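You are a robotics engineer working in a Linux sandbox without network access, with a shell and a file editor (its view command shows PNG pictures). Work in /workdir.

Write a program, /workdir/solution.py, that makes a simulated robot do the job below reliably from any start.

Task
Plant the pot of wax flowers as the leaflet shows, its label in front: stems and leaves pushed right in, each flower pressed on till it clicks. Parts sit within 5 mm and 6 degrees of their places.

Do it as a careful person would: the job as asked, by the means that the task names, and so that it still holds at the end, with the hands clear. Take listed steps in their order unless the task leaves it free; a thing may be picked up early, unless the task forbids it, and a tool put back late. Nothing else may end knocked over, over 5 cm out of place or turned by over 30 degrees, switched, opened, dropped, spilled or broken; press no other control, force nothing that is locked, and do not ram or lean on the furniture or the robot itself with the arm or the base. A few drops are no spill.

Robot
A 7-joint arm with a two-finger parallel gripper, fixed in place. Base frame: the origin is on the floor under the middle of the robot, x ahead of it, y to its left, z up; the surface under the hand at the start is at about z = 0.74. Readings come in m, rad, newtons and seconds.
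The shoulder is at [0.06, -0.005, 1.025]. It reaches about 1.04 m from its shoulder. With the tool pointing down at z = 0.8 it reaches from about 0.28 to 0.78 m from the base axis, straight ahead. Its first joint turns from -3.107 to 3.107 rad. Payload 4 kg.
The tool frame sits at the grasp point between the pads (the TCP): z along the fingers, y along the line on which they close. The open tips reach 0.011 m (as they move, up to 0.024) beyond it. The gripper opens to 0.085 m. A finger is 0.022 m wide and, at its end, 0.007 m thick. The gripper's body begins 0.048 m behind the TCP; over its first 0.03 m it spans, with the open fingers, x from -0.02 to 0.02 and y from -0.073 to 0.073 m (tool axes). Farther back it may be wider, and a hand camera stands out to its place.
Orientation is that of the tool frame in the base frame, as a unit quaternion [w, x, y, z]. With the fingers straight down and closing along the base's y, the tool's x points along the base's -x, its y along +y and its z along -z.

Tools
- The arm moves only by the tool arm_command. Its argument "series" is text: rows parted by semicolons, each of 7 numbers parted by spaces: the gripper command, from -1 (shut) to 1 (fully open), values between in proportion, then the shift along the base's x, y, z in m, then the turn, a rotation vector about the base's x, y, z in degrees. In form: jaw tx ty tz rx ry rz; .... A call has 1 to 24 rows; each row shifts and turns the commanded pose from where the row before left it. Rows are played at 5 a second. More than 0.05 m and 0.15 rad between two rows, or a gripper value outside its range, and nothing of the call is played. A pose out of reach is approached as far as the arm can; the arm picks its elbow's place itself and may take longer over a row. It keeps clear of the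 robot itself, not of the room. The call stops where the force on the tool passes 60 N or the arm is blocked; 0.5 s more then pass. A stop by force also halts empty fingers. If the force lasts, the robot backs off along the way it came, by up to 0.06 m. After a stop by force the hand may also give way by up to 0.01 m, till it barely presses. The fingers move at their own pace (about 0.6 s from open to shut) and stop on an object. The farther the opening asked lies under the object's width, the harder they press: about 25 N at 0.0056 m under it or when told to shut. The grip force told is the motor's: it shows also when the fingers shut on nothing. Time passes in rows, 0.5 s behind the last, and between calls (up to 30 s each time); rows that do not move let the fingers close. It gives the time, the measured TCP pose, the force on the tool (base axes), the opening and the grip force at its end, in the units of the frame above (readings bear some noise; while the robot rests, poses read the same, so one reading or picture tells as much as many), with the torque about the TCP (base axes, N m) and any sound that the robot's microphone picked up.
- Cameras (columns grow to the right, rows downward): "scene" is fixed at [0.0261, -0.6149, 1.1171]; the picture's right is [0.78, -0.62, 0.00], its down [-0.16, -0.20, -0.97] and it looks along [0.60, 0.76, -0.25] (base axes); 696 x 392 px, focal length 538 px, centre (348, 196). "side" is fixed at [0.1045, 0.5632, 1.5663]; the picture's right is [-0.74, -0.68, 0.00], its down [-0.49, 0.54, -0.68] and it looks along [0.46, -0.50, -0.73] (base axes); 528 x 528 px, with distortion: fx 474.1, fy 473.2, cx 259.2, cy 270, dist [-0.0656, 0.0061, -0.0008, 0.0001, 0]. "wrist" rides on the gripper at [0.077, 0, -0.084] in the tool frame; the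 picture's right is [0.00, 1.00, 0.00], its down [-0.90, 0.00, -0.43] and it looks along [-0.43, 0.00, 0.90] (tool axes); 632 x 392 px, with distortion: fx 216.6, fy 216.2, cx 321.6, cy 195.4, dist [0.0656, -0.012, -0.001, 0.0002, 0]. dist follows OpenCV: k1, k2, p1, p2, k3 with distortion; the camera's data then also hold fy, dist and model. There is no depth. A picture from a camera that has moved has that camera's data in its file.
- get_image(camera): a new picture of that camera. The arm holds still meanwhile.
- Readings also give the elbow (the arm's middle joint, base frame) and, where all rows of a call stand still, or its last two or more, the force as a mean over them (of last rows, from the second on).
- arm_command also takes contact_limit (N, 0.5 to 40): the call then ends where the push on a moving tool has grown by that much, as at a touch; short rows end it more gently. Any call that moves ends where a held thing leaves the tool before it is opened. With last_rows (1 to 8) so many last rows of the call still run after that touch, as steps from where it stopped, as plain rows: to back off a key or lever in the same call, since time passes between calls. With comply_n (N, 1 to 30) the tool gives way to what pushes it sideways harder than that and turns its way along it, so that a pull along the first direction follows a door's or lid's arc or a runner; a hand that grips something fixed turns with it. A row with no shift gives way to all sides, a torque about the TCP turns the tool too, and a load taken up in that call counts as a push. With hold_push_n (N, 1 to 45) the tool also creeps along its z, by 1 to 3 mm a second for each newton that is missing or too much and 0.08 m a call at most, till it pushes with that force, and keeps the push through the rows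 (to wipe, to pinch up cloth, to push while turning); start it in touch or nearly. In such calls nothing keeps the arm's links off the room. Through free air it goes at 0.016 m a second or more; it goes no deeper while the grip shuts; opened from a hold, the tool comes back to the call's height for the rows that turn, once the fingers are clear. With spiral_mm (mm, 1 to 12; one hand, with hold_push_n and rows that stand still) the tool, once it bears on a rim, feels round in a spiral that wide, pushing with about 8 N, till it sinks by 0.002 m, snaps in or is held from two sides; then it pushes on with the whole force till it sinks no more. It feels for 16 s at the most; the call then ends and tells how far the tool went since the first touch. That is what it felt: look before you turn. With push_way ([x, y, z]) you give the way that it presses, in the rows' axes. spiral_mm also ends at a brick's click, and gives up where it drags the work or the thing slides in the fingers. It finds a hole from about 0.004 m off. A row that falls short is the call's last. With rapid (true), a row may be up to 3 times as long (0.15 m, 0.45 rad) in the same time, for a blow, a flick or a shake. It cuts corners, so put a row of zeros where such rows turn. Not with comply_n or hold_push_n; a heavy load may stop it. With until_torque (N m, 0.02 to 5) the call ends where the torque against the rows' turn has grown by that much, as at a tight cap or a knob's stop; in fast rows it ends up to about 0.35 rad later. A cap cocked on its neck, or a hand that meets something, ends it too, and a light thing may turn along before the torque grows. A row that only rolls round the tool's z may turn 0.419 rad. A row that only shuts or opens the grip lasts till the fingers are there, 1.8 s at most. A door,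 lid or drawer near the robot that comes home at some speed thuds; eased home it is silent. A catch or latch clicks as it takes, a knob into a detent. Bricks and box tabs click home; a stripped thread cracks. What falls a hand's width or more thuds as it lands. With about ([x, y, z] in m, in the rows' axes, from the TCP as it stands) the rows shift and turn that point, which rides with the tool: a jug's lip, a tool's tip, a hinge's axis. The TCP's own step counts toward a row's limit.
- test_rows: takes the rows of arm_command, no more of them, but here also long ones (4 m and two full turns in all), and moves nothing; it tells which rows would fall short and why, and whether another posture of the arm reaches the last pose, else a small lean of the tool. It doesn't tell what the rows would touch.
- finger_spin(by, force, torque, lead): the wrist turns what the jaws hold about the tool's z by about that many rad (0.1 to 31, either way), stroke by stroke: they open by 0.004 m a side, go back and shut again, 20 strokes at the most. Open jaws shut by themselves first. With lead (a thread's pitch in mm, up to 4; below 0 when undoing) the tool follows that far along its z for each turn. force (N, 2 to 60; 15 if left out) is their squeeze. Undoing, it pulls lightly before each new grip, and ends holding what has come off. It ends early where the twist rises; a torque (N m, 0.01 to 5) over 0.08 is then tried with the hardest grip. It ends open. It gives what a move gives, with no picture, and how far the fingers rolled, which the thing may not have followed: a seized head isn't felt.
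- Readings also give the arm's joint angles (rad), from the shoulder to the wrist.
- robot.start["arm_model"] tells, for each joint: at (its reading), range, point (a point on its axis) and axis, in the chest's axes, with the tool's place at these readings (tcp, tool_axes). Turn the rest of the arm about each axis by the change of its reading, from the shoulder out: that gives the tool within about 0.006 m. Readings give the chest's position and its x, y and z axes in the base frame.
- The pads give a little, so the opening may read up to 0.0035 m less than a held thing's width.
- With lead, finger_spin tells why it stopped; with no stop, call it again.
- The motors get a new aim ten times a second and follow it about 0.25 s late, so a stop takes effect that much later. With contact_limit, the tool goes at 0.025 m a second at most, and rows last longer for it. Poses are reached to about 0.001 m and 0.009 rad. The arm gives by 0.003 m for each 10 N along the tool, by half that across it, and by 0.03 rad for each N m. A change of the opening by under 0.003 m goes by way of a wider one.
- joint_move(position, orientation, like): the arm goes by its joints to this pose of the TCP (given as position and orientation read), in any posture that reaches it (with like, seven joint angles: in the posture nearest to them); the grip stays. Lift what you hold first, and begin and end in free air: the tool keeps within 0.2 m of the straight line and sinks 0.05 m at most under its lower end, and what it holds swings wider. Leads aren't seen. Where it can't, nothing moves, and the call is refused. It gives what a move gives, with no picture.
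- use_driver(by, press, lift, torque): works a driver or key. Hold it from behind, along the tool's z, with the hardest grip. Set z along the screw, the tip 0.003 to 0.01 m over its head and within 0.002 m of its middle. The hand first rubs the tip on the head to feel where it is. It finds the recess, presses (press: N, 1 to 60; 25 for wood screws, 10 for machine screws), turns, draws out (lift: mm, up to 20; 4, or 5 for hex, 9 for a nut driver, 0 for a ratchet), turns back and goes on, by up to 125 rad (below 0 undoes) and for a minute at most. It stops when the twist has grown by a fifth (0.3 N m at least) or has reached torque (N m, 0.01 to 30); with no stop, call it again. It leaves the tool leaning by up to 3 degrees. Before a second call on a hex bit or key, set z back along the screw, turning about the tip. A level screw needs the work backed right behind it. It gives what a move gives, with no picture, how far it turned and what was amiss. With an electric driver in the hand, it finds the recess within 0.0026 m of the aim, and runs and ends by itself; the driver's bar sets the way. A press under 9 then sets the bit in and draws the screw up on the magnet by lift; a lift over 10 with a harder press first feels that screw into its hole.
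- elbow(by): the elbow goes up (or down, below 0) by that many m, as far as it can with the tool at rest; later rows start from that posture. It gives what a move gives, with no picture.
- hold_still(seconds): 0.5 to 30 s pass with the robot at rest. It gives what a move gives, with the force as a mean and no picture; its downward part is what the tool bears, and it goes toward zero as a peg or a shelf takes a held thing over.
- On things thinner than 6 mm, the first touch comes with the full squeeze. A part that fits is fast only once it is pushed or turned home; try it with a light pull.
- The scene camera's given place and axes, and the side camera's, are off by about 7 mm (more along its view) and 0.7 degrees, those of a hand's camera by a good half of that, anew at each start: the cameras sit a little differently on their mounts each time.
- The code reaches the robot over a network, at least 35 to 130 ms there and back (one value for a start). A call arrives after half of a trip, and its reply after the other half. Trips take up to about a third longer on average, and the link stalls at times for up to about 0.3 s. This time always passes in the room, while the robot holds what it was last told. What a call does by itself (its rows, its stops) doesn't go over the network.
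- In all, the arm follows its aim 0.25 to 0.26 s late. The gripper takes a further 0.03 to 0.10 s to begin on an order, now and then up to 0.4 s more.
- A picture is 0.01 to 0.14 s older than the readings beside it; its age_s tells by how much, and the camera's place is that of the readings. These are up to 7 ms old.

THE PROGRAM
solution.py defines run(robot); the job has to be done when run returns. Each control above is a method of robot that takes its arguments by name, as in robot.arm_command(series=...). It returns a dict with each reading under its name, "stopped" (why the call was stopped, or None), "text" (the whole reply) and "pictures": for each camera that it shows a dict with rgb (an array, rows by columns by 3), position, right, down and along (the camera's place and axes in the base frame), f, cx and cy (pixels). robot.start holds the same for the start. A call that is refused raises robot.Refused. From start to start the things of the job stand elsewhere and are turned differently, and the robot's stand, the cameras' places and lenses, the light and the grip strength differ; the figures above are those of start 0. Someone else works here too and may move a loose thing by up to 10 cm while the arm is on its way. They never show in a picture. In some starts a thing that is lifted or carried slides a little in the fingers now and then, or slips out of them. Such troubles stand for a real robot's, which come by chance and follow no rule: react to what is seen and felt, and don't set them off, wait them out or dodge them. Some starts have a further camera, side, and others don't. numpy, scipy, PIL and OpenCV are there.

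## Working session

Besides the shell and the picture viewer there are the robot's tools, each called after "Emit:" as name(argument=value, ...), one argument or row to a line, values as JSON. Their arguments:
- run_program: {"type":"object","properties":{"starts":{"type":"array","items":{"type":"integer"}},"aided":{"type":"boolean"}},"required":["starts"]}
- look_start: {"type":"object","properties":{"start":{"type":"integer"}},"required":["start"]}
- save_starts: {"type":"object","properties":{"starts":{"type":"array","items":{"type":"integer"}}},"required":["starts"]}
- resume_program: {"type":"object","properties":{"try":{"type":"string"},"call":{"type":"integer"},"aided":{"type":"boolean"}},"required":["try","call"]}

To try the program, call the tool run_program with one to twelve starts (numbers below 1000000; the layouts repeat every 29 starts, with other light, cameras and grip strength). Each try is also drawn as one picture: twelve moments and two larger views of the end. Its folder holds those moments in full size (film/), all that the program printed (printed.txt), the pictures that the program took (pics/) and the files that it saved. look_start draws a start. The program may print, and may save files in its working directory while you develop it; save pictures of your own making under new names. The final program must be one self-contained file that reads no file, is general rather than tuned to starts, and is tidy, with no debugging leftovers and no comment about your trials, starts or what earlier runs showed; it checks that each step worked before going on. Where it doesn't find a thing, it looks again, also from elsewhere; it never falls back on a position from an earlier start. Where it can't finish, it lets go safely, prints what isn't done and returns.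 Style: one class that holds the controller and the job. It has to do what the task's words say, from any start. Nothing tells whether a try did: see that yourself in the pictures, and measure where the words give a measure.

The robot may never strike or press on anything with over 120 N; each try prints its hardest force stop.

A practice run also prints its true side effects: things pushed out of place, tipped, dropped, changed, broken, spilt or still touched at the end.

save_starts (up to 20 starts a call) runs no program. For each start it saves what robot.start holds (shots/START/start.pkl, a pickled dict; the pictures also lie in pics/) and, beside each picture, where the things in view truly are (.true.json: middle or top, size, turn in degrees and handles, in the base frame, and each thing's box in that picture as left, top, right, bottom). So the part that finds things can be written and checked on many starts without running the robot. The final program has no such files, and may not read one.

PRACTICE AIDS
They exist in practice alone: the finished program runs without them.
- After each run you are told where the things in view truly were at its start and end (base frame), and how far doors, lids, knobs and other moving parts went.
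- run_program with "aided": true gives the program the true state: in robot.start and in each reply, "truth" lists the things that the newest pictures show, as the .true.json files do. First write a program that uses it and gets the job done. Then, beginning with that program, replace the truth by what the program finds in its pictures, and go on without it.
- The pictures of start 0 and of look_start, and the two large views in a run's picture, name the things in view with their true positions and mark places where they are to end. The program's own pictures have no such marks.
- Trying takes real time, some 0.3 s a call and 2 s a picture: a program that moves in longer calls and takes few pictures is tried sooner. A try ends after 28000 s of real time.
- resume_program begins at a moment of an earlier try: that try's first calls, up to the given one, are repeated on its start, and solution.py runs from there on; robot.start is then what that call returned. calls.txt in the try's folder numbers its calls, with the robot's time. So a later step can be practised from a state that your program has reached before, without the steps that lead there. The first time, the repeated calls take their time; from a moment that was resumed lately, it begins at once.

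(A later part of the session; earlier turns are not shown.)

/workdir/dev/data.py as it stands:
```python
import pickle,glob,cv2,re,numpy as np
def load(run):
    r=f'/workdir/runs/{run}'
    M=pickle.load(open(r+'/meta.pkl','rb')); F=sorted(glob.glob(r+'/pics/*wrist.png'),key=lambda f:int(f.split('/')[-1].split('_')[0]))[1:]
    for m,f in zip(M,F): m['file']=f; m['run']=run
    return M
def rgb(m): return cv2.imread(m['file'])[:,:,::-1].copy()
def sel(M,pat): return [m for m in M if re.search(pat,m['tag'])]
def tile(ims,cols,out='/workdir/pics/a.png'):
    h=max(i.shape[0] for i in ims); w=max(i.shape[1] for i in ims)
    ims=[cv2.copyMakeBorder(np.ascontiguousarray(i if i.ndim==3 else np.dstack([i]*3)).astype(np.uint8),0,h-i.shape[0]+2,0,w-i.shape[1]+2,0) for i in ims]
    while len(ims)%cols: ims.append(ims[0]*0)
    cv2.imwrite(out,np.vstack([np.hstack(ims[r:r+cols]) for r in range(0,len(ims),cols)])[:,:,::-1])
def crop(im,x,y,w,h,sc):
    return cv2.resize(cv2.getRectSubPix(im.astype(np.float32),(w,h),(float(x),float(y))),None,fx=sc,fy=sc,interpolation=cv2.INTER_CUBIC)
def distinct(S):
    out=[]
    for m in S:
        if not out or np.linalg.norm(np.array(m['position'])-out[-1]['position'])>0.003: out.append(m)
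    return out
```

```bash
cd /workdir; cat dev/off.py dev/close.py /tmp/c4.py; ls runs | tail -30; tail -5 solution.py
```

```text
import sys,pickle,time; sys.path.insert(0,'/workdir/dev')
from data import *
np.set_printoptions(precision=4,suppress=True,linewidth=200)
import os
for f in ('a_head','b_arm','c_plan','d_see'):
    pass
exec(compile(''.join(open(f'/workdir/src/{f}.py').read() for f in ('a_head','b_arm','c_plan','d_see')),'all','exec'))
NAMES={'red rose head':'red head','pink peony head':'pink head','orange succulent head':'orange head','blue blossom head':'blue head','white daisy head':'white head','leaf pick':'leaf'}
START=pickle.load(open('/workdir/shots/0/start.pkl','rb'))
class Rob:
    start=START
    def get_image(s,camera): return {'pictures':{'wrist':dict(s.m,rgb=rgb(s.m))},'text':''}
class Off(Florist):
    def __init__(s): super().__init__(Rob())
    def at(s,m):
        s.robot.m=m; s.state=dict(s.state,position=m['tcp'],orientation=np.roll(Rotation.from_matrix(m['R']).as_quat(),1),width=m['width'])
    def view(s,m):
        s.at(m); v=s.look(); v.m=m; return v
    D={}
    def debug(s,*a): s.dbg=a; s.D[a[0]]=a[1:]
    def prep(s,S):
        V=[s.view(m) for m in S]; pot=[t for t in truths(S) if 'clay' in t['name']][0]; s.tp=np.r_[pot['centre'][:2],0.8133]; s.ty=pot['yaw']*DEG
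        s.orient(V,s.outward(s.tp))
        return V
    def draw(s,v,bodies,half=(60,50),sc=4,at=None,gain=1.):
        c=s.project(v,at if at is not None else bodies[0].place+bodies[0].axes@np.vstack([p.points for p in bodies[0].pieces]).mean(0)).round()+.5
        im=np.ascontiguousarray(crop(v.rgb*gain,*c,2*half[0],2*half[1],sc).clip(0,255).astype(np.uint8))
        for b in bodies:
            for pc,_,px,_,_ in s.outline(v,b):
                for q in (px-c+half)*sc-.5: cv2.circle(im,q.round().astype(int).tolist(),1,(255,0,255) if pc.shade=='green' else (0,255,255),-1)
        return im
def truths(ms):
    T={}
    for m in ms:
        for t in m['truth']: T[(t['name'],tuple(t['centre']))]=dict(t,kind=NAMES.get(t['name'],t['name']))
    return list(T.values())
R25=['025_start%d'%i for i in (60,63,65,66,69,72,75,77,82,84)]
R24=['024_start%d'%i for i in (32,44,51,57)]
R17=['016_start0','016_start1']+['017_start%d'%i for i in (2,6,10,18,24)]
R26=['026_start%d'%i for i in (3,4,5,9,12,13,15,16,18,19,22,28)]
exec(open('dev/off.py').read())
import re
def setup(r):
    f=f'/tmp/setup_{r}.pkl'; M=load(r); s=Off(); s.debug=lambda *a:s.D.__setitem__(a[0],a[1:])
    if os.path.exists(f): s.__dict__.update(pickle.load(open(f,'rb'))); return s,M
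    S=sel(M,'^survey'); V=s.prep(S); s.pot=s.spot_pot(V); s.pot_yaw=s.ty+0.5
    s.map_furniture(V); C=[s.view(m) for m in sel(M,'^cal')[:4]]
    ok=s.fit_pot(C); print(r,ok,((s.pot-s.tp)*1000).round(1),round(wrap(s.pot_yaw-s.ty)/DEG,1),s.D['pot fit'][2])
    pickle.dump({k:v for k,v in s.__dict__.items() if k not in('robot','debug','state')},open(f,'wb')); return s,M
def tpart(t,steady=True):
    a=turn(level(t['yaw']*DEG)*t['tilt']*DEG)@UP if t['tilt']>5 else UP
    return loose_part(t['kind'],np.array(t['centre'])-a*LENGTH[t['kind']]/2,a,steady)
def nearest(m,kind,c):
    return min((t for t in truths([m]) if t['kind']==kind),key=lambda t:np.linalg.norm(t['centre']-c),default=None)
def scene(s,m):
    s.planted=list(m['planted']); s.held=SimpleNamespace(**m['held']) if m['held'] else None
    s.pot=m['pot']+[0,0,0.0008]; s.pot_yaw=m['yaw']
    s.loose=[tpart(t) for t in truths([m]) if t['kind'] in LENGTH and np.linalg.norm(t['centre'][:2]-s.pot[:2])>0.075 and t['centre'][2]-LENGTH[t['kind']]/2<0.75]
RC=R24+[r for r in sorted(os.listdir('runs')) if r[:3] in('023','018','019') and os.path.exists(f'runs/{r}/meta.pkl')]
exec(open('dev/close.py').read())
ims=[]
s,M=setup('024_start57'); S=sel(M,'(gripped|hold) orange')
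for m in [S[i] for i in (0,1,2,4,6,-1)]: ims.append(crop(rgb(m)*1.8,321,245,100,100,3).clip(0,255))
for r in ('024_start32','024_start44','023_start32'):
    s,M=setup(r)
    for k in ('blue','pink','white','orange'):
        S=sel(M,'hold '+k)
        m=(S or sel(M,'hold blue'))[1]; scene(s,m); v=s.view(m); name=[n for kk,n in STEPS if (kk,n) not in s.planted][0]; st=stem_step(name); b,su=s.fit_planted([v],st)
        mo,a=s.socket(name); t=nearest(m,st[0],mo+a*.03)
        ims.append(s.draw(s.masked([v],st)[0],[b],(25,25),6,at=b.place+b.axes[:,2]*(LENGTH[st[0]]-.018),gain=1.6))
tile(ims,6)
023_start32
023_start44
023_start51
023_start57
024_start32
024_start44
024_start51
024_start57
025_start60
025_start63
025_start65
025_start66
025_start69
025_start72
025_start75
025_start77
025_start82
025_start84
026_start12
026_start13
026_start15
026_start16
026_start18
026_start19
026_start22
026_start28
026_start3
026_start4
026_start5
026_start9
                        if s.viewpoint(c,0.24,s.outward(c)+h*DEG,p*DEG): s.snap('dropped %s %.3f %.3f'%(k,c[0],c[1]))
                    except Setback as e: log(e)
    log('done',s.state['time_s'])
  except Exception: log(traceback.format_exc())
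DROP=False
```

View /workdir/start0/pics/000_side.png

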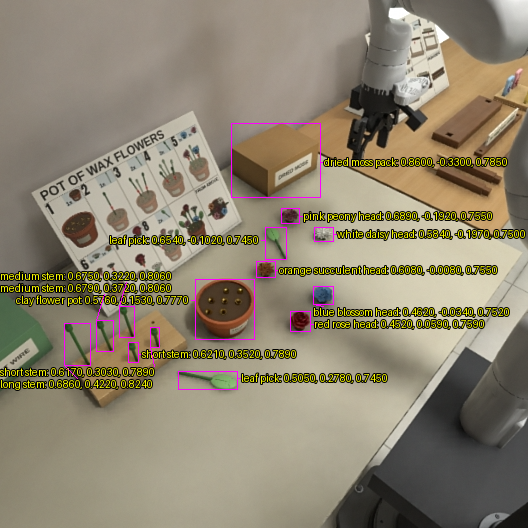

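```bash
cd /workdir; sed -i "s/,'023_start32')/)/" /tmp/c4.py; python /tmp/c4.py; grep -n "orange" -A8 runs/024_start57/log.txt | head -60
```

```text
90:orange head t 355.8 lean 20 at 0.019 skew 0 room 45.6 cost 0.0 [-0.22  0.9   0.    1.18  0.39  1.13  1.3 ]
91-    gripped 373.1 [ 0.5 -0.3  0.4] dtilt 1.6 w 0.0439 
92-    lifted 374.8 [0.3 0.5 0.4] dtilt 1.6 w 0.0439 
93-    hold 389.3 [ 0.4 -0.5  0.7] dtilt 1.8 w 0.0417 
94-  fit back left room 17.2 cost 0.1 [ 0.22  0.91  0.    0.65 -0.05  1.48 -2.44] spin -141
95-    hold 391.8 [ 0.1 -0.5 -0.1] dtilt 1.8 w 0.0417 
96-  top off [ 2.1  2.  -0.7]
97-  press 4 [0.2 0.1 9.8] [ 0.3 -0.1  0.6] [0.2, 1.5, 0.9] True
98-  press 8 [ 0.3 -0.1  0.6] [ 1.3 -0.1 -0.1] [0.5, 2.3, 8.1] False
--
121:orange head, back left: the orange head did not click
122:   setback the orange head did not click
123-  set down [ 0.605 -0.055  0.74 ] [0. 0. 1.]
124:orange head t 457.4 lean 20 at 0.019 skew 0 room 45.6 cost 0.0 [-0.3   0.72  0.    1.56 -0.47  0.85 -1.45]
125:  !! MOVED orange head 460.7 [ 0.003 -0.001  0.   ] [0. 0. 1.] [0. 0. 1.]
126-    gripped 468.4 [ 0.6 -0.5 -0.2] dtilt 2.0 w 0.0429 
127-    lifted 470.0 [ 0.7 -0.8 -0.8] dtilt 1.8 w 0.0429 
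128-    hold 477.0 [ 1.  -0.7  0.6] dtilt 0.0 w 0.0429 
129-  fit back left room 17.3 cost 0.1 [ 0.22  0.92  0.    0.65 -0.04  1.49 -2.44] spin -141
130-    hold 478.7 [ 0.4 -0.8 -0.9] dtilt 0.0 w 0.0429 
131-  top off [ 2.1  2.  -0.7]
132-   484.0 ['heard: snap'] [-1.7, -0.2, 1.0]
133-  press 4 [-0.8  0.1 10.8] [ 0.2  1.6 -0.7] [-1.7, -0.2, 1.0] True
```

View /workdir/pics/a.png

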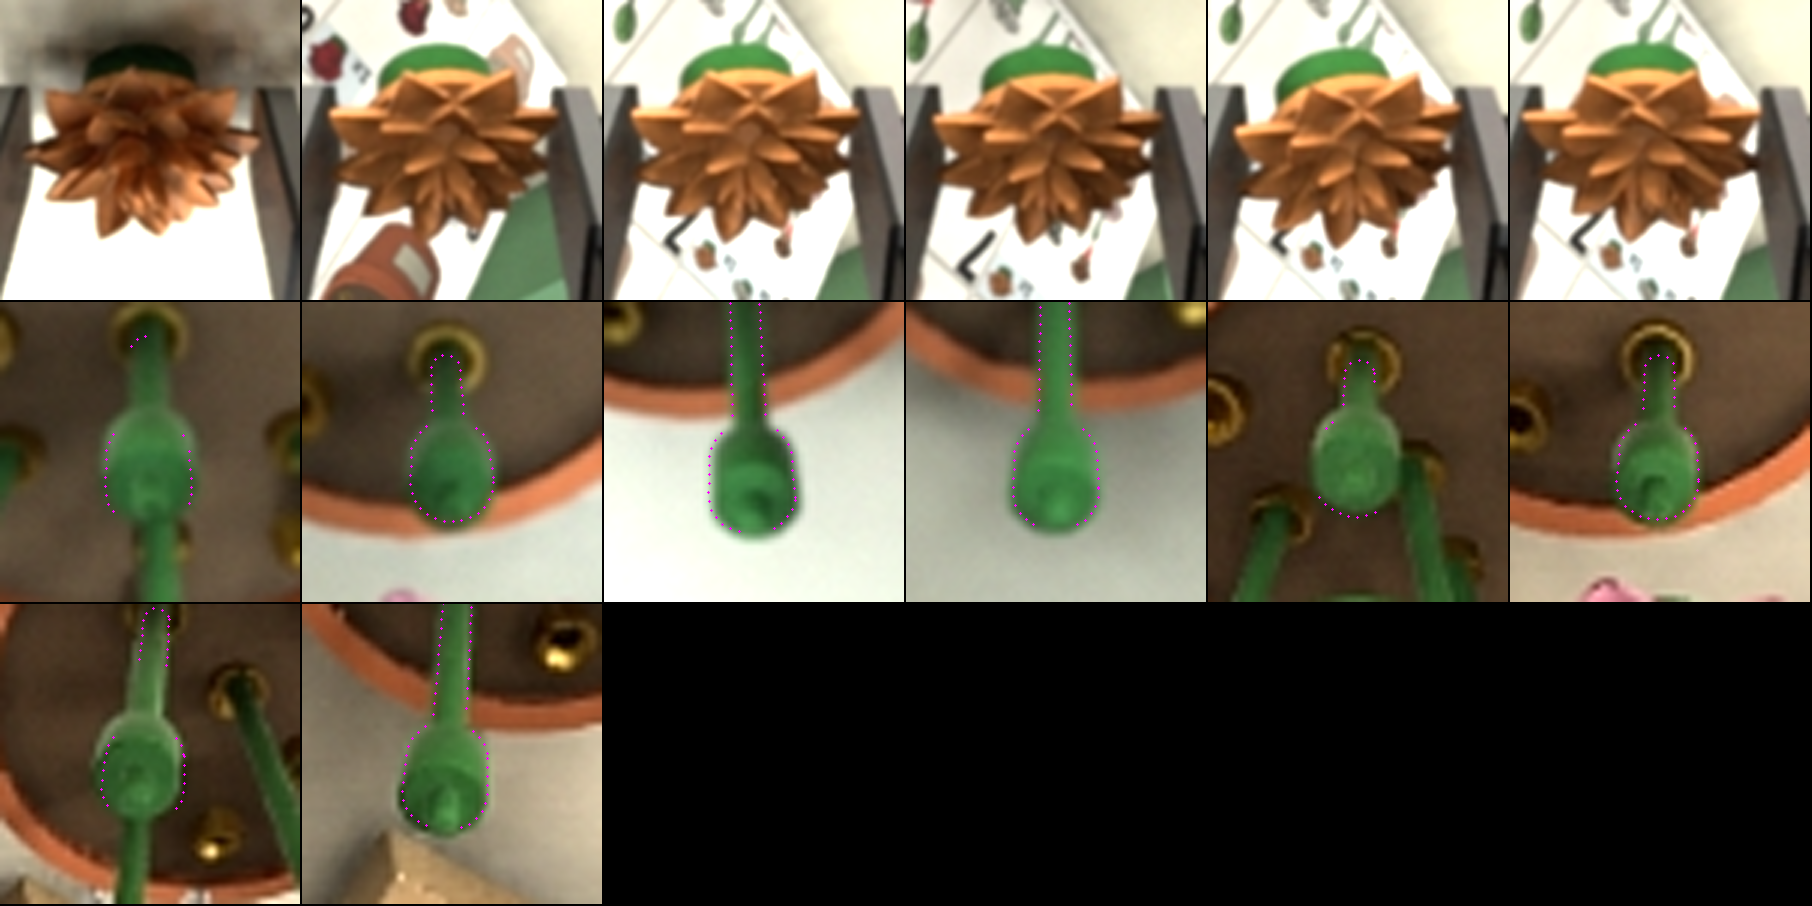

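```bash
cd /workdir; sed -n 96,122p runs/024_start57/log.txt
```

```text
  top off [ 2.1  2.  -0.7]
  press 4 [0.2 0.1 9.8] [ 0.3 -0.1  0.6] [0.2, 1.5, 0.9] True
  press 8 [ 0.3 -0.1  0.6] [ 1.3 -0.1 -0.1] [0.5, 2.3, 8.1] False
  press 14 [ 1.3 -0.1 -0.1] [ 1.6 -0.7 -0.9] [1.1, 4.7, 16.0] False
   !! SLID hold 401.3 [-0.4 -0.  -0.2] dtilt 3.6 w 0.0417 
  top off [ 2.1  2.  -0.7]
  press 4 [ 1.1 -0.4 10.9] [ 0.6 -1.1  0. ] [0.3, 0.7, 1.6] True
  press 8 [ 0.6 -1.1  0. ] [ 0.  -0.8 -0.1] [-0.2, 0.6, 2.8] True
  press 14 [ 0.  -0.8 -0.1] [ 1.8 -0.5 -0.7] [0.2, 2.6, 8.6] False
   !! SLID hold 411.3 [-0.1 -0.4  0.5] dtilt 4.5 w 0.0417 
  top off [ 2.1  2.  -0.7]
  press 4 [-1.   0.1 11.3] [ 0.  -0.3 -0.2] [-0.7, 0.6, 1.5] True
  press 8 [ 0.  -0.3 -0.2] [ 0.2 -0.2 -0.6] [1.4, 1.8, 7.4] False
  press 14 [ 0.2 -0.2 -0.6] [ 0.8  0.3 -1.3] [1.8, 3.8, 14.5] False
   !! SLID hold 420.2 [ 0.4  0.1 -0.4] dtilt 3.9 w 0.0417 
  top off [ 2.1  2.  -0.7]
  press 4 [ 0.3 -0.1 10.3] [ 0.7 -0.5  5.3] [-0.9, 0.8, 1.4] True
   !! SLID hold 427.3 [-0.2 -0.1 -0.4] dtilt 7.1 w 0.0409 
  top off [ 2.1  2.  -0.7]
  press 4 [ 0.3 -0.1 10.8] [ 1.   0.3 -0.1] [-0.8, 0.0, 1.0] True
  press 8 [ 1.   0.3 -0.1] [ 0.5  0.7 -0.7] [0.1, 2.0, 6.3] False
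  press 14 [ 0.5  0.7 -0.7] [ 0.2 -0.6 -1. ] [1.6, 3.9, 15.7] False
   !! SLID hold 435.0 [-0.2 -0.6 -0.8] dtilt 6.9 w 0.0409 
  top off [ 2.1  2.  -0.7]
  press 4 [-0.3 -0.3 11.9] [ 0.6 -1.4  5.6] [0.6, -0.3, 0.9] True
orange head, back left: the orange head did not click
   setback the orange head did not click
```

```bash
cd /workdir; grep -H "POT MOVED" runs/*/log.txt | grep -v " cal " | head -40; echo; grep -H "POT MOVED cal" runs/*/log.txt | head -20; echo; grep -H "!! MOVED" runs/*/log.txt | head -30
```

```text
runs/016_start0/log.txt:  !! POT MOVED pick_far long stem [0.005 0.001 0.   ] 0.0

runs/024_start32/log.txt:  !! POT MOVED cal [0.004 0.    0.   ] -2.5270014889972288
runs/024_start44/log.txt:  !! POT MOVED cal [0.0085 0.0048 0.    ] -2.0
runs/024_start51/log.txt:  !! POT MOVED cal [0.005 0.    0.   ] -0.71347957462865
runs/024_start57/log.txt:  !! POT MOVED cal [0.005 0.002 0.   ] -0.557233050070252
runs/025_start60/log.txt:  !! POT MOVED cal [0.009 0.003 0.   ] 3.058440927811688
runs/025_start63/log.txt:  !! POT MOVED cal [0.004 0.    0.   ] 2.032294065091463
runs/025_start65/log.txt:  !! POT MOVED cal [ 0.008 -0.002  0.   ] -5.365751919327067
runs/025_start66/log.txt:  !! POT MOVED cal [ 0.009 -0.001  0.   ] -3.616729569176954
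runs/025_start72/log.txt:  !! POT MOVED cal [ 0.005 -0.001  0.   ] -2.706233032518213
runs/025_start77/log.txt:  !! POT MOVED cal [ 0.005 -0.002  0.   ] 2.000000000000007
runs/025_start77/log.txt:  !! POT MOVED cal [0.009 0.004 0.   ] 3.528160111366887
runs/025_start82/log.txt:  !! POT MOVED cal [ 0.006 -0.005  0.   ] -5.0
runs/025_start82/log.txt:  !! POT MOVED cal [ 0.    -0.009  0.   ] -365.0133254957076

runs/024_start32/log.txt:  !! MOVED orange head 464.2 [ 0.005 -0.002  0.   ] [0. 0. 1.] [0. 0. 1.]
runs/024_start32/log.txt:  !! MOVED leaf 564.9 [-0.0039 -0.0021  0.    ] [-0.9272 -0.3746  0.    ] [-0.9263 -0.3769 -0.    ]
runs/024_start32/log.txt:  !! MOVED leaf 677.2 [0.0195 0.0124 0.    ] [-0.7431 -0.6691  0.    ] [-0.7343 -0.6789 -0.    ]
runs/024_start44/log.txt:  !! MOVED leaf 79.6 [-0.0002  0.0071  0.    ] [-0.8988  0.4384  0.    ] [-0.766   0.6428  0.    ]
runs/024_start57/log.txt:  !! MOVED orange head 460.7 [ 0.003 -0.001  0.   ] [0. 0. 1.] [0. 0. 1.]
runs/024_start57/log.txt:  !! MOVED leaf 567.4 [-0.003 -0.003  0.   ] [-0.809   0.5878  0.    ] [-0.809   0.5878  0.    ]
runs/025_start69/log.txt:  !! MOVED leaf 150.0 [ 0.0006 -0.0092  0.    ] [-0.9925  0.1219  0.    ] [-1. -0.  0.]
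runs/025_start75/log.txt:  !! MOVED blue head 198.9 [-0.063  0.008  0.   ] [0. 0. 1.] [0. 0. 1.]
runs/025_start84/log.txt:  !! MOVED leaf 165.4 [-0.0551  0.0212  0.    ] [-0.4695  0.8829  0.    ] [-0.5736  0.8192 -0.    ]
```

```bash
cd /workdir; cat runs/024_start44/log.txt | cut -c1-170 | head -150; ls runs/024_start44; tail -3 runs/024_start44/calls.txt | cut -c1-200
```

```text
12 parts 1080
leaf t 36.1 lean 105 at 0.012 skew 40 room 4.0 cost 5.0 [ 0.17  1.23  0.    0.42 -0.05  1.75 -0.18]
leaf: the leaf is not in the hand
  !! POT MOVED cal [0.0085 0.0048 0.    ] -2.0
pot [0.582  0.077  0.8125] err -1.4634005124545268
leaf t 74.6 lean 90 at 0.093 skew -40 room 11.8 cost 2.2 [ 0.31  0.83  0.    1.27  0.    1.04 -1.7 ]
  !! MOVED leaf 79.6 [-0.0002  0.0071  0.    ] [-0.8988  0.4384  0.    ] [-0.766   0.6428  0.    ]
leaf: moved
leaf t 79.6 lean 105 at 0.026 skew -20 room 18.8 cost 1.1 [-0.17  0.55  0.    1.9  -0.4   0.72 -1.29]
    gripped 96.1 [ 0.1  0.3 -0.4] dtilt 0.4 w 0.0063 
    lifted 97.7 [ 0.9 -0.   0.4] dtilt 1.4 w 0.0063 
  set down [ 0.6134 -0.2601  0.745 ] [-0.9051  0.4253 -0.    ]
pot [0.6    0.101  0.8125] err 1.5552090969489725
long stem t 132.2 lean 20 at 0.143 skew 0 room 40.2 cost 0.0 [ 0.42  0.96  0.    0.62 -0.26  1.33 -2.28]
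    gripped 144.9 [-0.9  0.5  0.3] dtilt 0.7 w 0.0123 
    lifted 146.6 [ 0.1  0.8 -0.3] dtilt 0.5 w 0.0123 
    hold 151.3 [-0.3 -0.3  2.2] dtilt -0.0 w 0.0123 
  fit centre room 60.0 cost 0.0 [-0.02  0.55  0.    1.28 -0.37  1.28 -1.59] spin -106
    hold 152.7 [0.9 0.4 1.8] dtilt -0.0 w 0.0123 
    hold 155.2 [0.3 0.  1.3] dtilt -0.1 w 0.0123 
  press 3 [-0.1 -0.8 34.5] [0.6 0.2 1.3] [0.3, -0.4, 0.3] True
    inside 161.0 [0.4 0.1 1.8] dtilt -0.1 w 0.0123 
  press 8 [0.6 0.2 1.3] [ 1.2 -0.4  1. ] [0.3, -0.6, 0.4] True
   placed [ 0.   0.  -0.5] tilt 0 yaw -27 165.4 w 0.0223
medium stem t 165.4 lean 10 at 0.108 skew 0 room 23.6 cost 0.0 [ 0.38  0.86  0.    0.89 -0.17  1.34 -1.89]
    gripped 175.3 [-0.1 -0.2 -1. ] dtilt -0.3 w 0.0123 
    lifted 176.9 [-0.1 -0.2  1.5] dtilt -0.3 w 0.0123 
    hold 180.5 [ 0.3 -0.2  2.1] dtilt -0.0 w 0.0123 
  fit back left room 19.0 cost 0.0 [ 0.26  0.85  0.    0.79  0.01  1.6  -2.14] spin -116
    hold 184.1 [ 0.4 -0.6  0.8] dtilt 0.1 w 0.0123 
    hold 187.4 [ 0.7 -0.2  1.1] dtilt -0.2 w 0.0123 
  press 3 [ 0.3 -0.3 35.1] [-0.1 -0.   0.6] [0.5, 0.8, 0.3] True
    inside 193.3 [0.4 0.3 0.7] dtilt -1.1 w 0.0123 
  press 8 [-0.1 -0.   0.6] [ 0.3 -0.2  0.6] [0.1, 0.7, 0.6] True
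   placed [ 2.6 -0.3 -0.5] tilt 16 yaw -57 197.2 w 0.0223
medium stem t 197.2 lean 10 at 0.108 skew 0 room 39.3 cost 0.0 [ 0.43  1.    0.    0.59 -0.16  1.48 -1.96]
    gripped 209.3 [-0.2 -0.2 -0.9] dtilt -0.0 w 0.0126 
    lifted 210.9 [ 0.4 -0.4 -0.6] dtilt -0.1 w 0.0126 
    hold 215.7 [ 0.3  0.6 -1.2] dtilt -0.0 w 0.0126 
  fit back right room 20.1 cost 0.3 [-0.06  0.98  0.    0.59 -0.31  1.81 -1.36] spin -85
    hold 218.2 [ 0.7  0.5 -0.5] dtilt -0.0 w 0.0126 
    hold 221.5 [ 0.2  0.2 -0.5] dtilt -0.0 w 0.0126 
  press 3 [-0.3 -0.4 34.1] [-0.4 -0.1 -1.1] [-0.6, -0.3, 0.9] True
    inside 227.6 [-0.7 -0.5 -1. ] dtilt -0.1 w 0.0126 
  press 8 [-0.4 -0.1 -1.1] [-0.2 -0.2 -1.1] [0.6, 0.2, 0.3] True
   placed [ 2.   0.5 -0.6] tilt 16 yaw -30 231.4 w 0.0226
short stem t 231.4 lean 0 at 0.073 skew 0 room 17.2 cost 0.1 [ 0.52  0.8   0.    1.1  -0.    1.24 -1.01]
    gripped 245.7 [-0.2 -0.2  0.2] dtilt -0.0 w 0.0127 
    lifted 247.4 [-0.7  0.5  0.4] dtilt -0.1 w 0.0127 
    hold 250.7 [-0.7  0.  -0.3] dtilt 0.1 w 0.0127 
  fit front left room 20.0 cost 0.0 [ 0.4   0.49  0.    1.61  0.26  0.94 -0.87] spin -27
    hold 254.6 [-0.3 -0.4  0.6] dtilt 0.1 w 0.0127 
    hold 256.5 [-0.6  0.2  0.6] dtilt -0.1 w 0.0127 
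  press 3 [ 0.1  0.1 34.8] [ 0.2 -0.1 -0.5] [0.6, 0.4, -0.8] True
    inside 260.1 [-0.  -0.3 -0.4] dtilt 1.1 w 0.0127 
  press 8 [ 0.2 -0.1 -0.5] [-0.2 -0.3 -0.6] [1.0, 1.3, 0.0] True
   placed [ 1.1 -0.9 -0.9] tilt 15 yaw -31 263.9 w 0.022
short stem t 263.9 lean 0 at 0.073 skew 0 room 36.5 cost 0.0 [ 0.56  0.92  0.    0.85 -0.    1.37 -1.57]
    gripped 277.8 [-0.1  0.3  0. ] dtilt -0.0 w 0.0128 
    lifted 279.4 [-0.4 -0.  -0.2] dtilt -0.0 w 0.0128 
    hold 284.0 [-0.1  0.8 -0.3] dtilt -0.1 w 0.0128 
  fit front right room 20.2 cost 0.0 [-0.01  0.47  0.    1.64 -0.26  0.9  -2.07] spin -136
    hold 287.9 [-0.5 -0.2  0.1] dtilt -0.1 w 0.0128 
    hold 290.4 [-0.6  0.   0.4] dtilt -0.1 w 0.0128 
  press 3 [ 0.1  0.8 35.7] [ 0.3 -0.3 -0.7] [-0.2, -0.7, -0.2] True
    inside 296.2 [ 0.5  0.3 -0.7] dtilt -0.1 w 0.0128 
  press 8 [ 0.3 -0.3 -0.7] [ 0.7 -1.1 -0.7] [-0.3, 0.1, 0.2] True
   placed [ 0.5 -0.1 -1. ] tilt 15 yaw 88 299.9 w 0.0224
blue head t 299.9 lean 0 at 0.018 skew 0 room 22.7 cost 0.0 [-0.26  0.76  0.    1.41 -0.    0.98 -2.15]
    gripped 313.7 [ 0.7 -0.2 -0.1] dtilt 1.0 w 0.0444 
    lifted 315.3 [ 0.2 -0.6  0.2] dtilt 1.0 w 0.0444 
    hold 317.3 [ 0.6 -0.5 -0.2] dtilt -0.9 w 0.0444 
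  fit front right room 22.3 cost 0.0 [-0.01  0.46  0.    1.64 -0.25  0.91 -2.42] spin -155
    hold 318.8 [ 0.3 -0.2  0.1] dtilt -0.8 w 0.0444 
  top off [-1.1 -0.8 -0.3]
   321.5 ['heard: snap'] [1.1, 0.9, 0.3]
  press 4 [-0.  -0.1 11.4] [ 0.5  0.4 -0.6] [1.1, 0.9, 0.3] True
   placed [ 1.5  0.9 -0.3] tilt 16 yaw -59 324.6 w 0.0549
pink head t 324.6 lean 0 at 0.019 skew 0 room 38.0 cost 0.0 [-0.3   0.55  0.    1.84 -0.    0.75 -2.28]
    gripped 338.0 [ 0.6 -0.1  0.2] dtilt 0.9 w 0.0427 
    lifted 339.6 [-0.  -1.1 -0.9] dtilt 0.9 w 0.0427 
    hold 344.1 [ 0.3 -0.1 -0.3] dtilt -0.1 w 0.0427 
  fit front left room 16.9 cost 0.1 [ 0.39  0.48  0.    1.6   0.25  0.95 -1.56] spin -66
    hold 345.6 [ 0.8 -0.2 -0.2] dtilt -0.1 w 0.0427 
  top off [-0.8  3.6 -0.8]
   350.7 ['heard: snap'] [-0.6, -0.4, 1.1]
  press 4 [ 0.1 -0.1 11.4] [-0.9  1.1 -0.3] [-0.6, -0.4, 1.1] True
   placed [ 2.7 -0.1  0.1] tilt 16 yaw -16 353.7 w 0.0538
white head t 353.7 lean 0 at 0.017 skew 0 room 16.7 cost 0.1 [-0.03  0.79  0.    1.36 -0.    1.   -0.99]
    gripped 369.4 [ 0.5 -0.1  0.3] dtilt 1.7 w 0.0463 
    lifted 371.1 [ 0.3  0.  -0.5] dtilt 1.7 w 0.0463 
    hold 376.1 [ 0.8 -0.6 -0.4] dtilt -1.0 w 0.0463 
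  fit back right room 22.9 cost 0.1 [ 0.02  0.94  0.    0.61 -0.16  1.78 -1.4 ] spin -85
    hold 378.1 [ 0.3 -0.6  0.1] dtilt -1.0 w 0.0463 
  top off [ 4.4 -1.9 -1.3]
   383.2 ['heard: snap'] [-1.9, 1.1, 1.5]
  press 4 [ 0.7  0.6 12. ] [-0.2  0.4 -0.4] [-1.9, 1.1, 1.5] True
   placed [ 3.5 -0.5 -0.8] tilt 16 yaw -85 386.5 w 0.0542
orange head t 386.5 lean 10 at 0.019 skew 0 room 18.0 cost 0.0 [-0.53  1.09  0.    0.7  -0.15  1.44 -0.98]
    gripped 400.0 [ 0.4 -0.2 -0.3] dtilt -0.3 w 0.0437 
    lifted 401.6 [ 0.4  0.3 -0.4] dtilt -0.3 w 0.0437 
    hold 405.7 [ 0.4  0.2 -0.1] dtilt -1.1 w 0.042 
  fit back left room 23.0 cost 0.0 [ 0.25  0.92  0.    0.64 -0.02  1.74 -1.79] spin -96
    hold 407.3 [ 1.2 -0.5 -0.6] dtilt -1.1 w 0.042 
  top off [ 4.2  4.3 -1.7]
   412.5 ['heard: snap'] [-1.3, -1.0, 0.3]
  press 4 [ 0.   0.  10.5] [ 0.1  1.  -0.3] [-1.3, -1.0, 0.3] True
   placed [ 5.2  0.5 -0.3] tilt 16 yaw -83 415.7 w 0.0544
red head t 415.7 lean 0 at 0.024 skew 0 room 56.5 cost 0.0 [-0.25  0.94  0.    0.99 -0.    1.21 -2.16]
    gripped 429.1 [ 0.1  0.1 -0.9] dtilt -0.5 w 0.0409 
    lifted 430.8 [ 0.4  0.3 -0.5] dtilt -0.5 w 0.0409 
    hold 433.1 [-0.   0.  -0.9] dtilt -0.2 w 0.0409 
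  fit centre room 29.2 cost 0.0 [ 0.19  0.6   0.    1.1   0.    1.45 -2.6 ] spin -146
    hold 435.4 [ 0.4 -0.6 -1.1] dtilt 0.8 w 0.0409 
  top off [0. 0. 0.]
   438.4 ['heard: snap'] [1.1, 0.0, 0.3]
  press 4 [-0.3 -0.1 11.2] [ 1.3  0.4 -1.2] [1.1, 0.0, 0.3] True
   placed [-3.5  3.5 -1. ] tilt 2 yaw -33 441.4 w 0.0537
leaf t 441.4 lean 40 at 0.058 skew 0 room 23.2 cost 0.4 [-0.44  0.69  0.    2.32 -0.   -0.74  0.  ]
    gripped 464.7 [-0.2 -0.2 -0.1] dtilt -0.1 w 0.0059 
    lifted 466.3 [-0.5  0.  -0.1] dtilt -0.0 w 0.0059 
    hold 477.4 [-0.5 -0.  -0.3] dtilt -2.1 w 0.0059 
  fit left room 12.7 cost 1.9 [ 0.82  1.13  0.    0.99 -2.24 -1.74 -2.21] spin 100
    hold 480.0 [-0.5 -0.  -0.2] dtilt -2.0 w 0.0059 
    hold 483.3 [-0.9 -0.3 -0.5] dtilt -2.9 w 0.0059 
  press 3 [-0.1 -0.5 20.1] [-0.5 -0.3 13.6] [0.7, 0.2, 0.7] True
  press 5 [-0.5 -0.3 13.6] [-0.2 -0.3 13.6] [0.5, 0.3, 0.5] True
    hold 487.7 [-0.5  0.2 -0.5] dtilt -2.9 w 0.0059 
   !! SLID hold 488.5 [-0.7 -0.4 -0.3] dtilt -3.4 w 0.0059 
  press 3 [-0.2  0.7 20. ] [-1.  -0.1 13.7] [-0.1, 0.3, -0.5] True
  press 5 [-1.  -0.1 13.7] [-0.7  0.  13.7] [-0.4, 0.8, 0.6] True
   !! SLID hold 495.2 [-1.2  0.1 -0.7] dtilt -3.9 w 0.0059 
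   !! SLID hold 496.0 [-0.2  0.2 -0.9] dtilt -4.3 w 0.0059 
  press 3 [-0.2  0.1 19.3] [-0.3 -0.5 11.1] [0.2, 0.6, -0.4] True
  press 5 [-0.3 -0.5 11.1] [0.2 0.2 0. ] [0.3, 2.3, 0.1] False
   !! SLID inside 501.8 [-0.7 -0.4 -0.2] dtilt -3.1 w 0.0059 
   released [ 1.4 -0.7 -0.2] tilt 26 yaw -9 505.3 w 0.0136
   pinched left 1.372082374244082
   pinched [ 0.5 -0.6 -0.6] tilt 25 yaw -80 521.4 w 0.0065
   pushed left 0.010953781793351023
   pushed [ 1.5  0.3 -0.2] tilt 25 yaw 0 525.9 w 0.006
   blade [ 1.4 -0.7 -0.2] tilt 26 yaw 0 528.3 w 0.0181
   placed [ 1.4 -0.7 -0.2] tilt 26 yaw 0 528.3 w 0.0181
  search [{'name': 'leaf pick', 'centre': [0.632, 0.149, 0.745], 'size': [0.032, 0.01, 0.118], 'yaw': -116.0, 'tilt': 90, 'foot_top_z': [0.74, 0.75]}]
leaf, right: the leaf is out of the hand's reach
   setback the leaf is out of the hand's reach
leaf, right: the leaf is out of the hand's reach
   setback the leaf is out of the hand's reach
leaf, right: the leaf is out of the hand's reach
   setback the leaf is out of the hand's reach
calls.txt
film
film.png
log.txt
meta.pkl
pics
printed.txt
solution.py
542 568.3 s arm_command
543 569.6 s arm_command
544 569.7 s get_image
```

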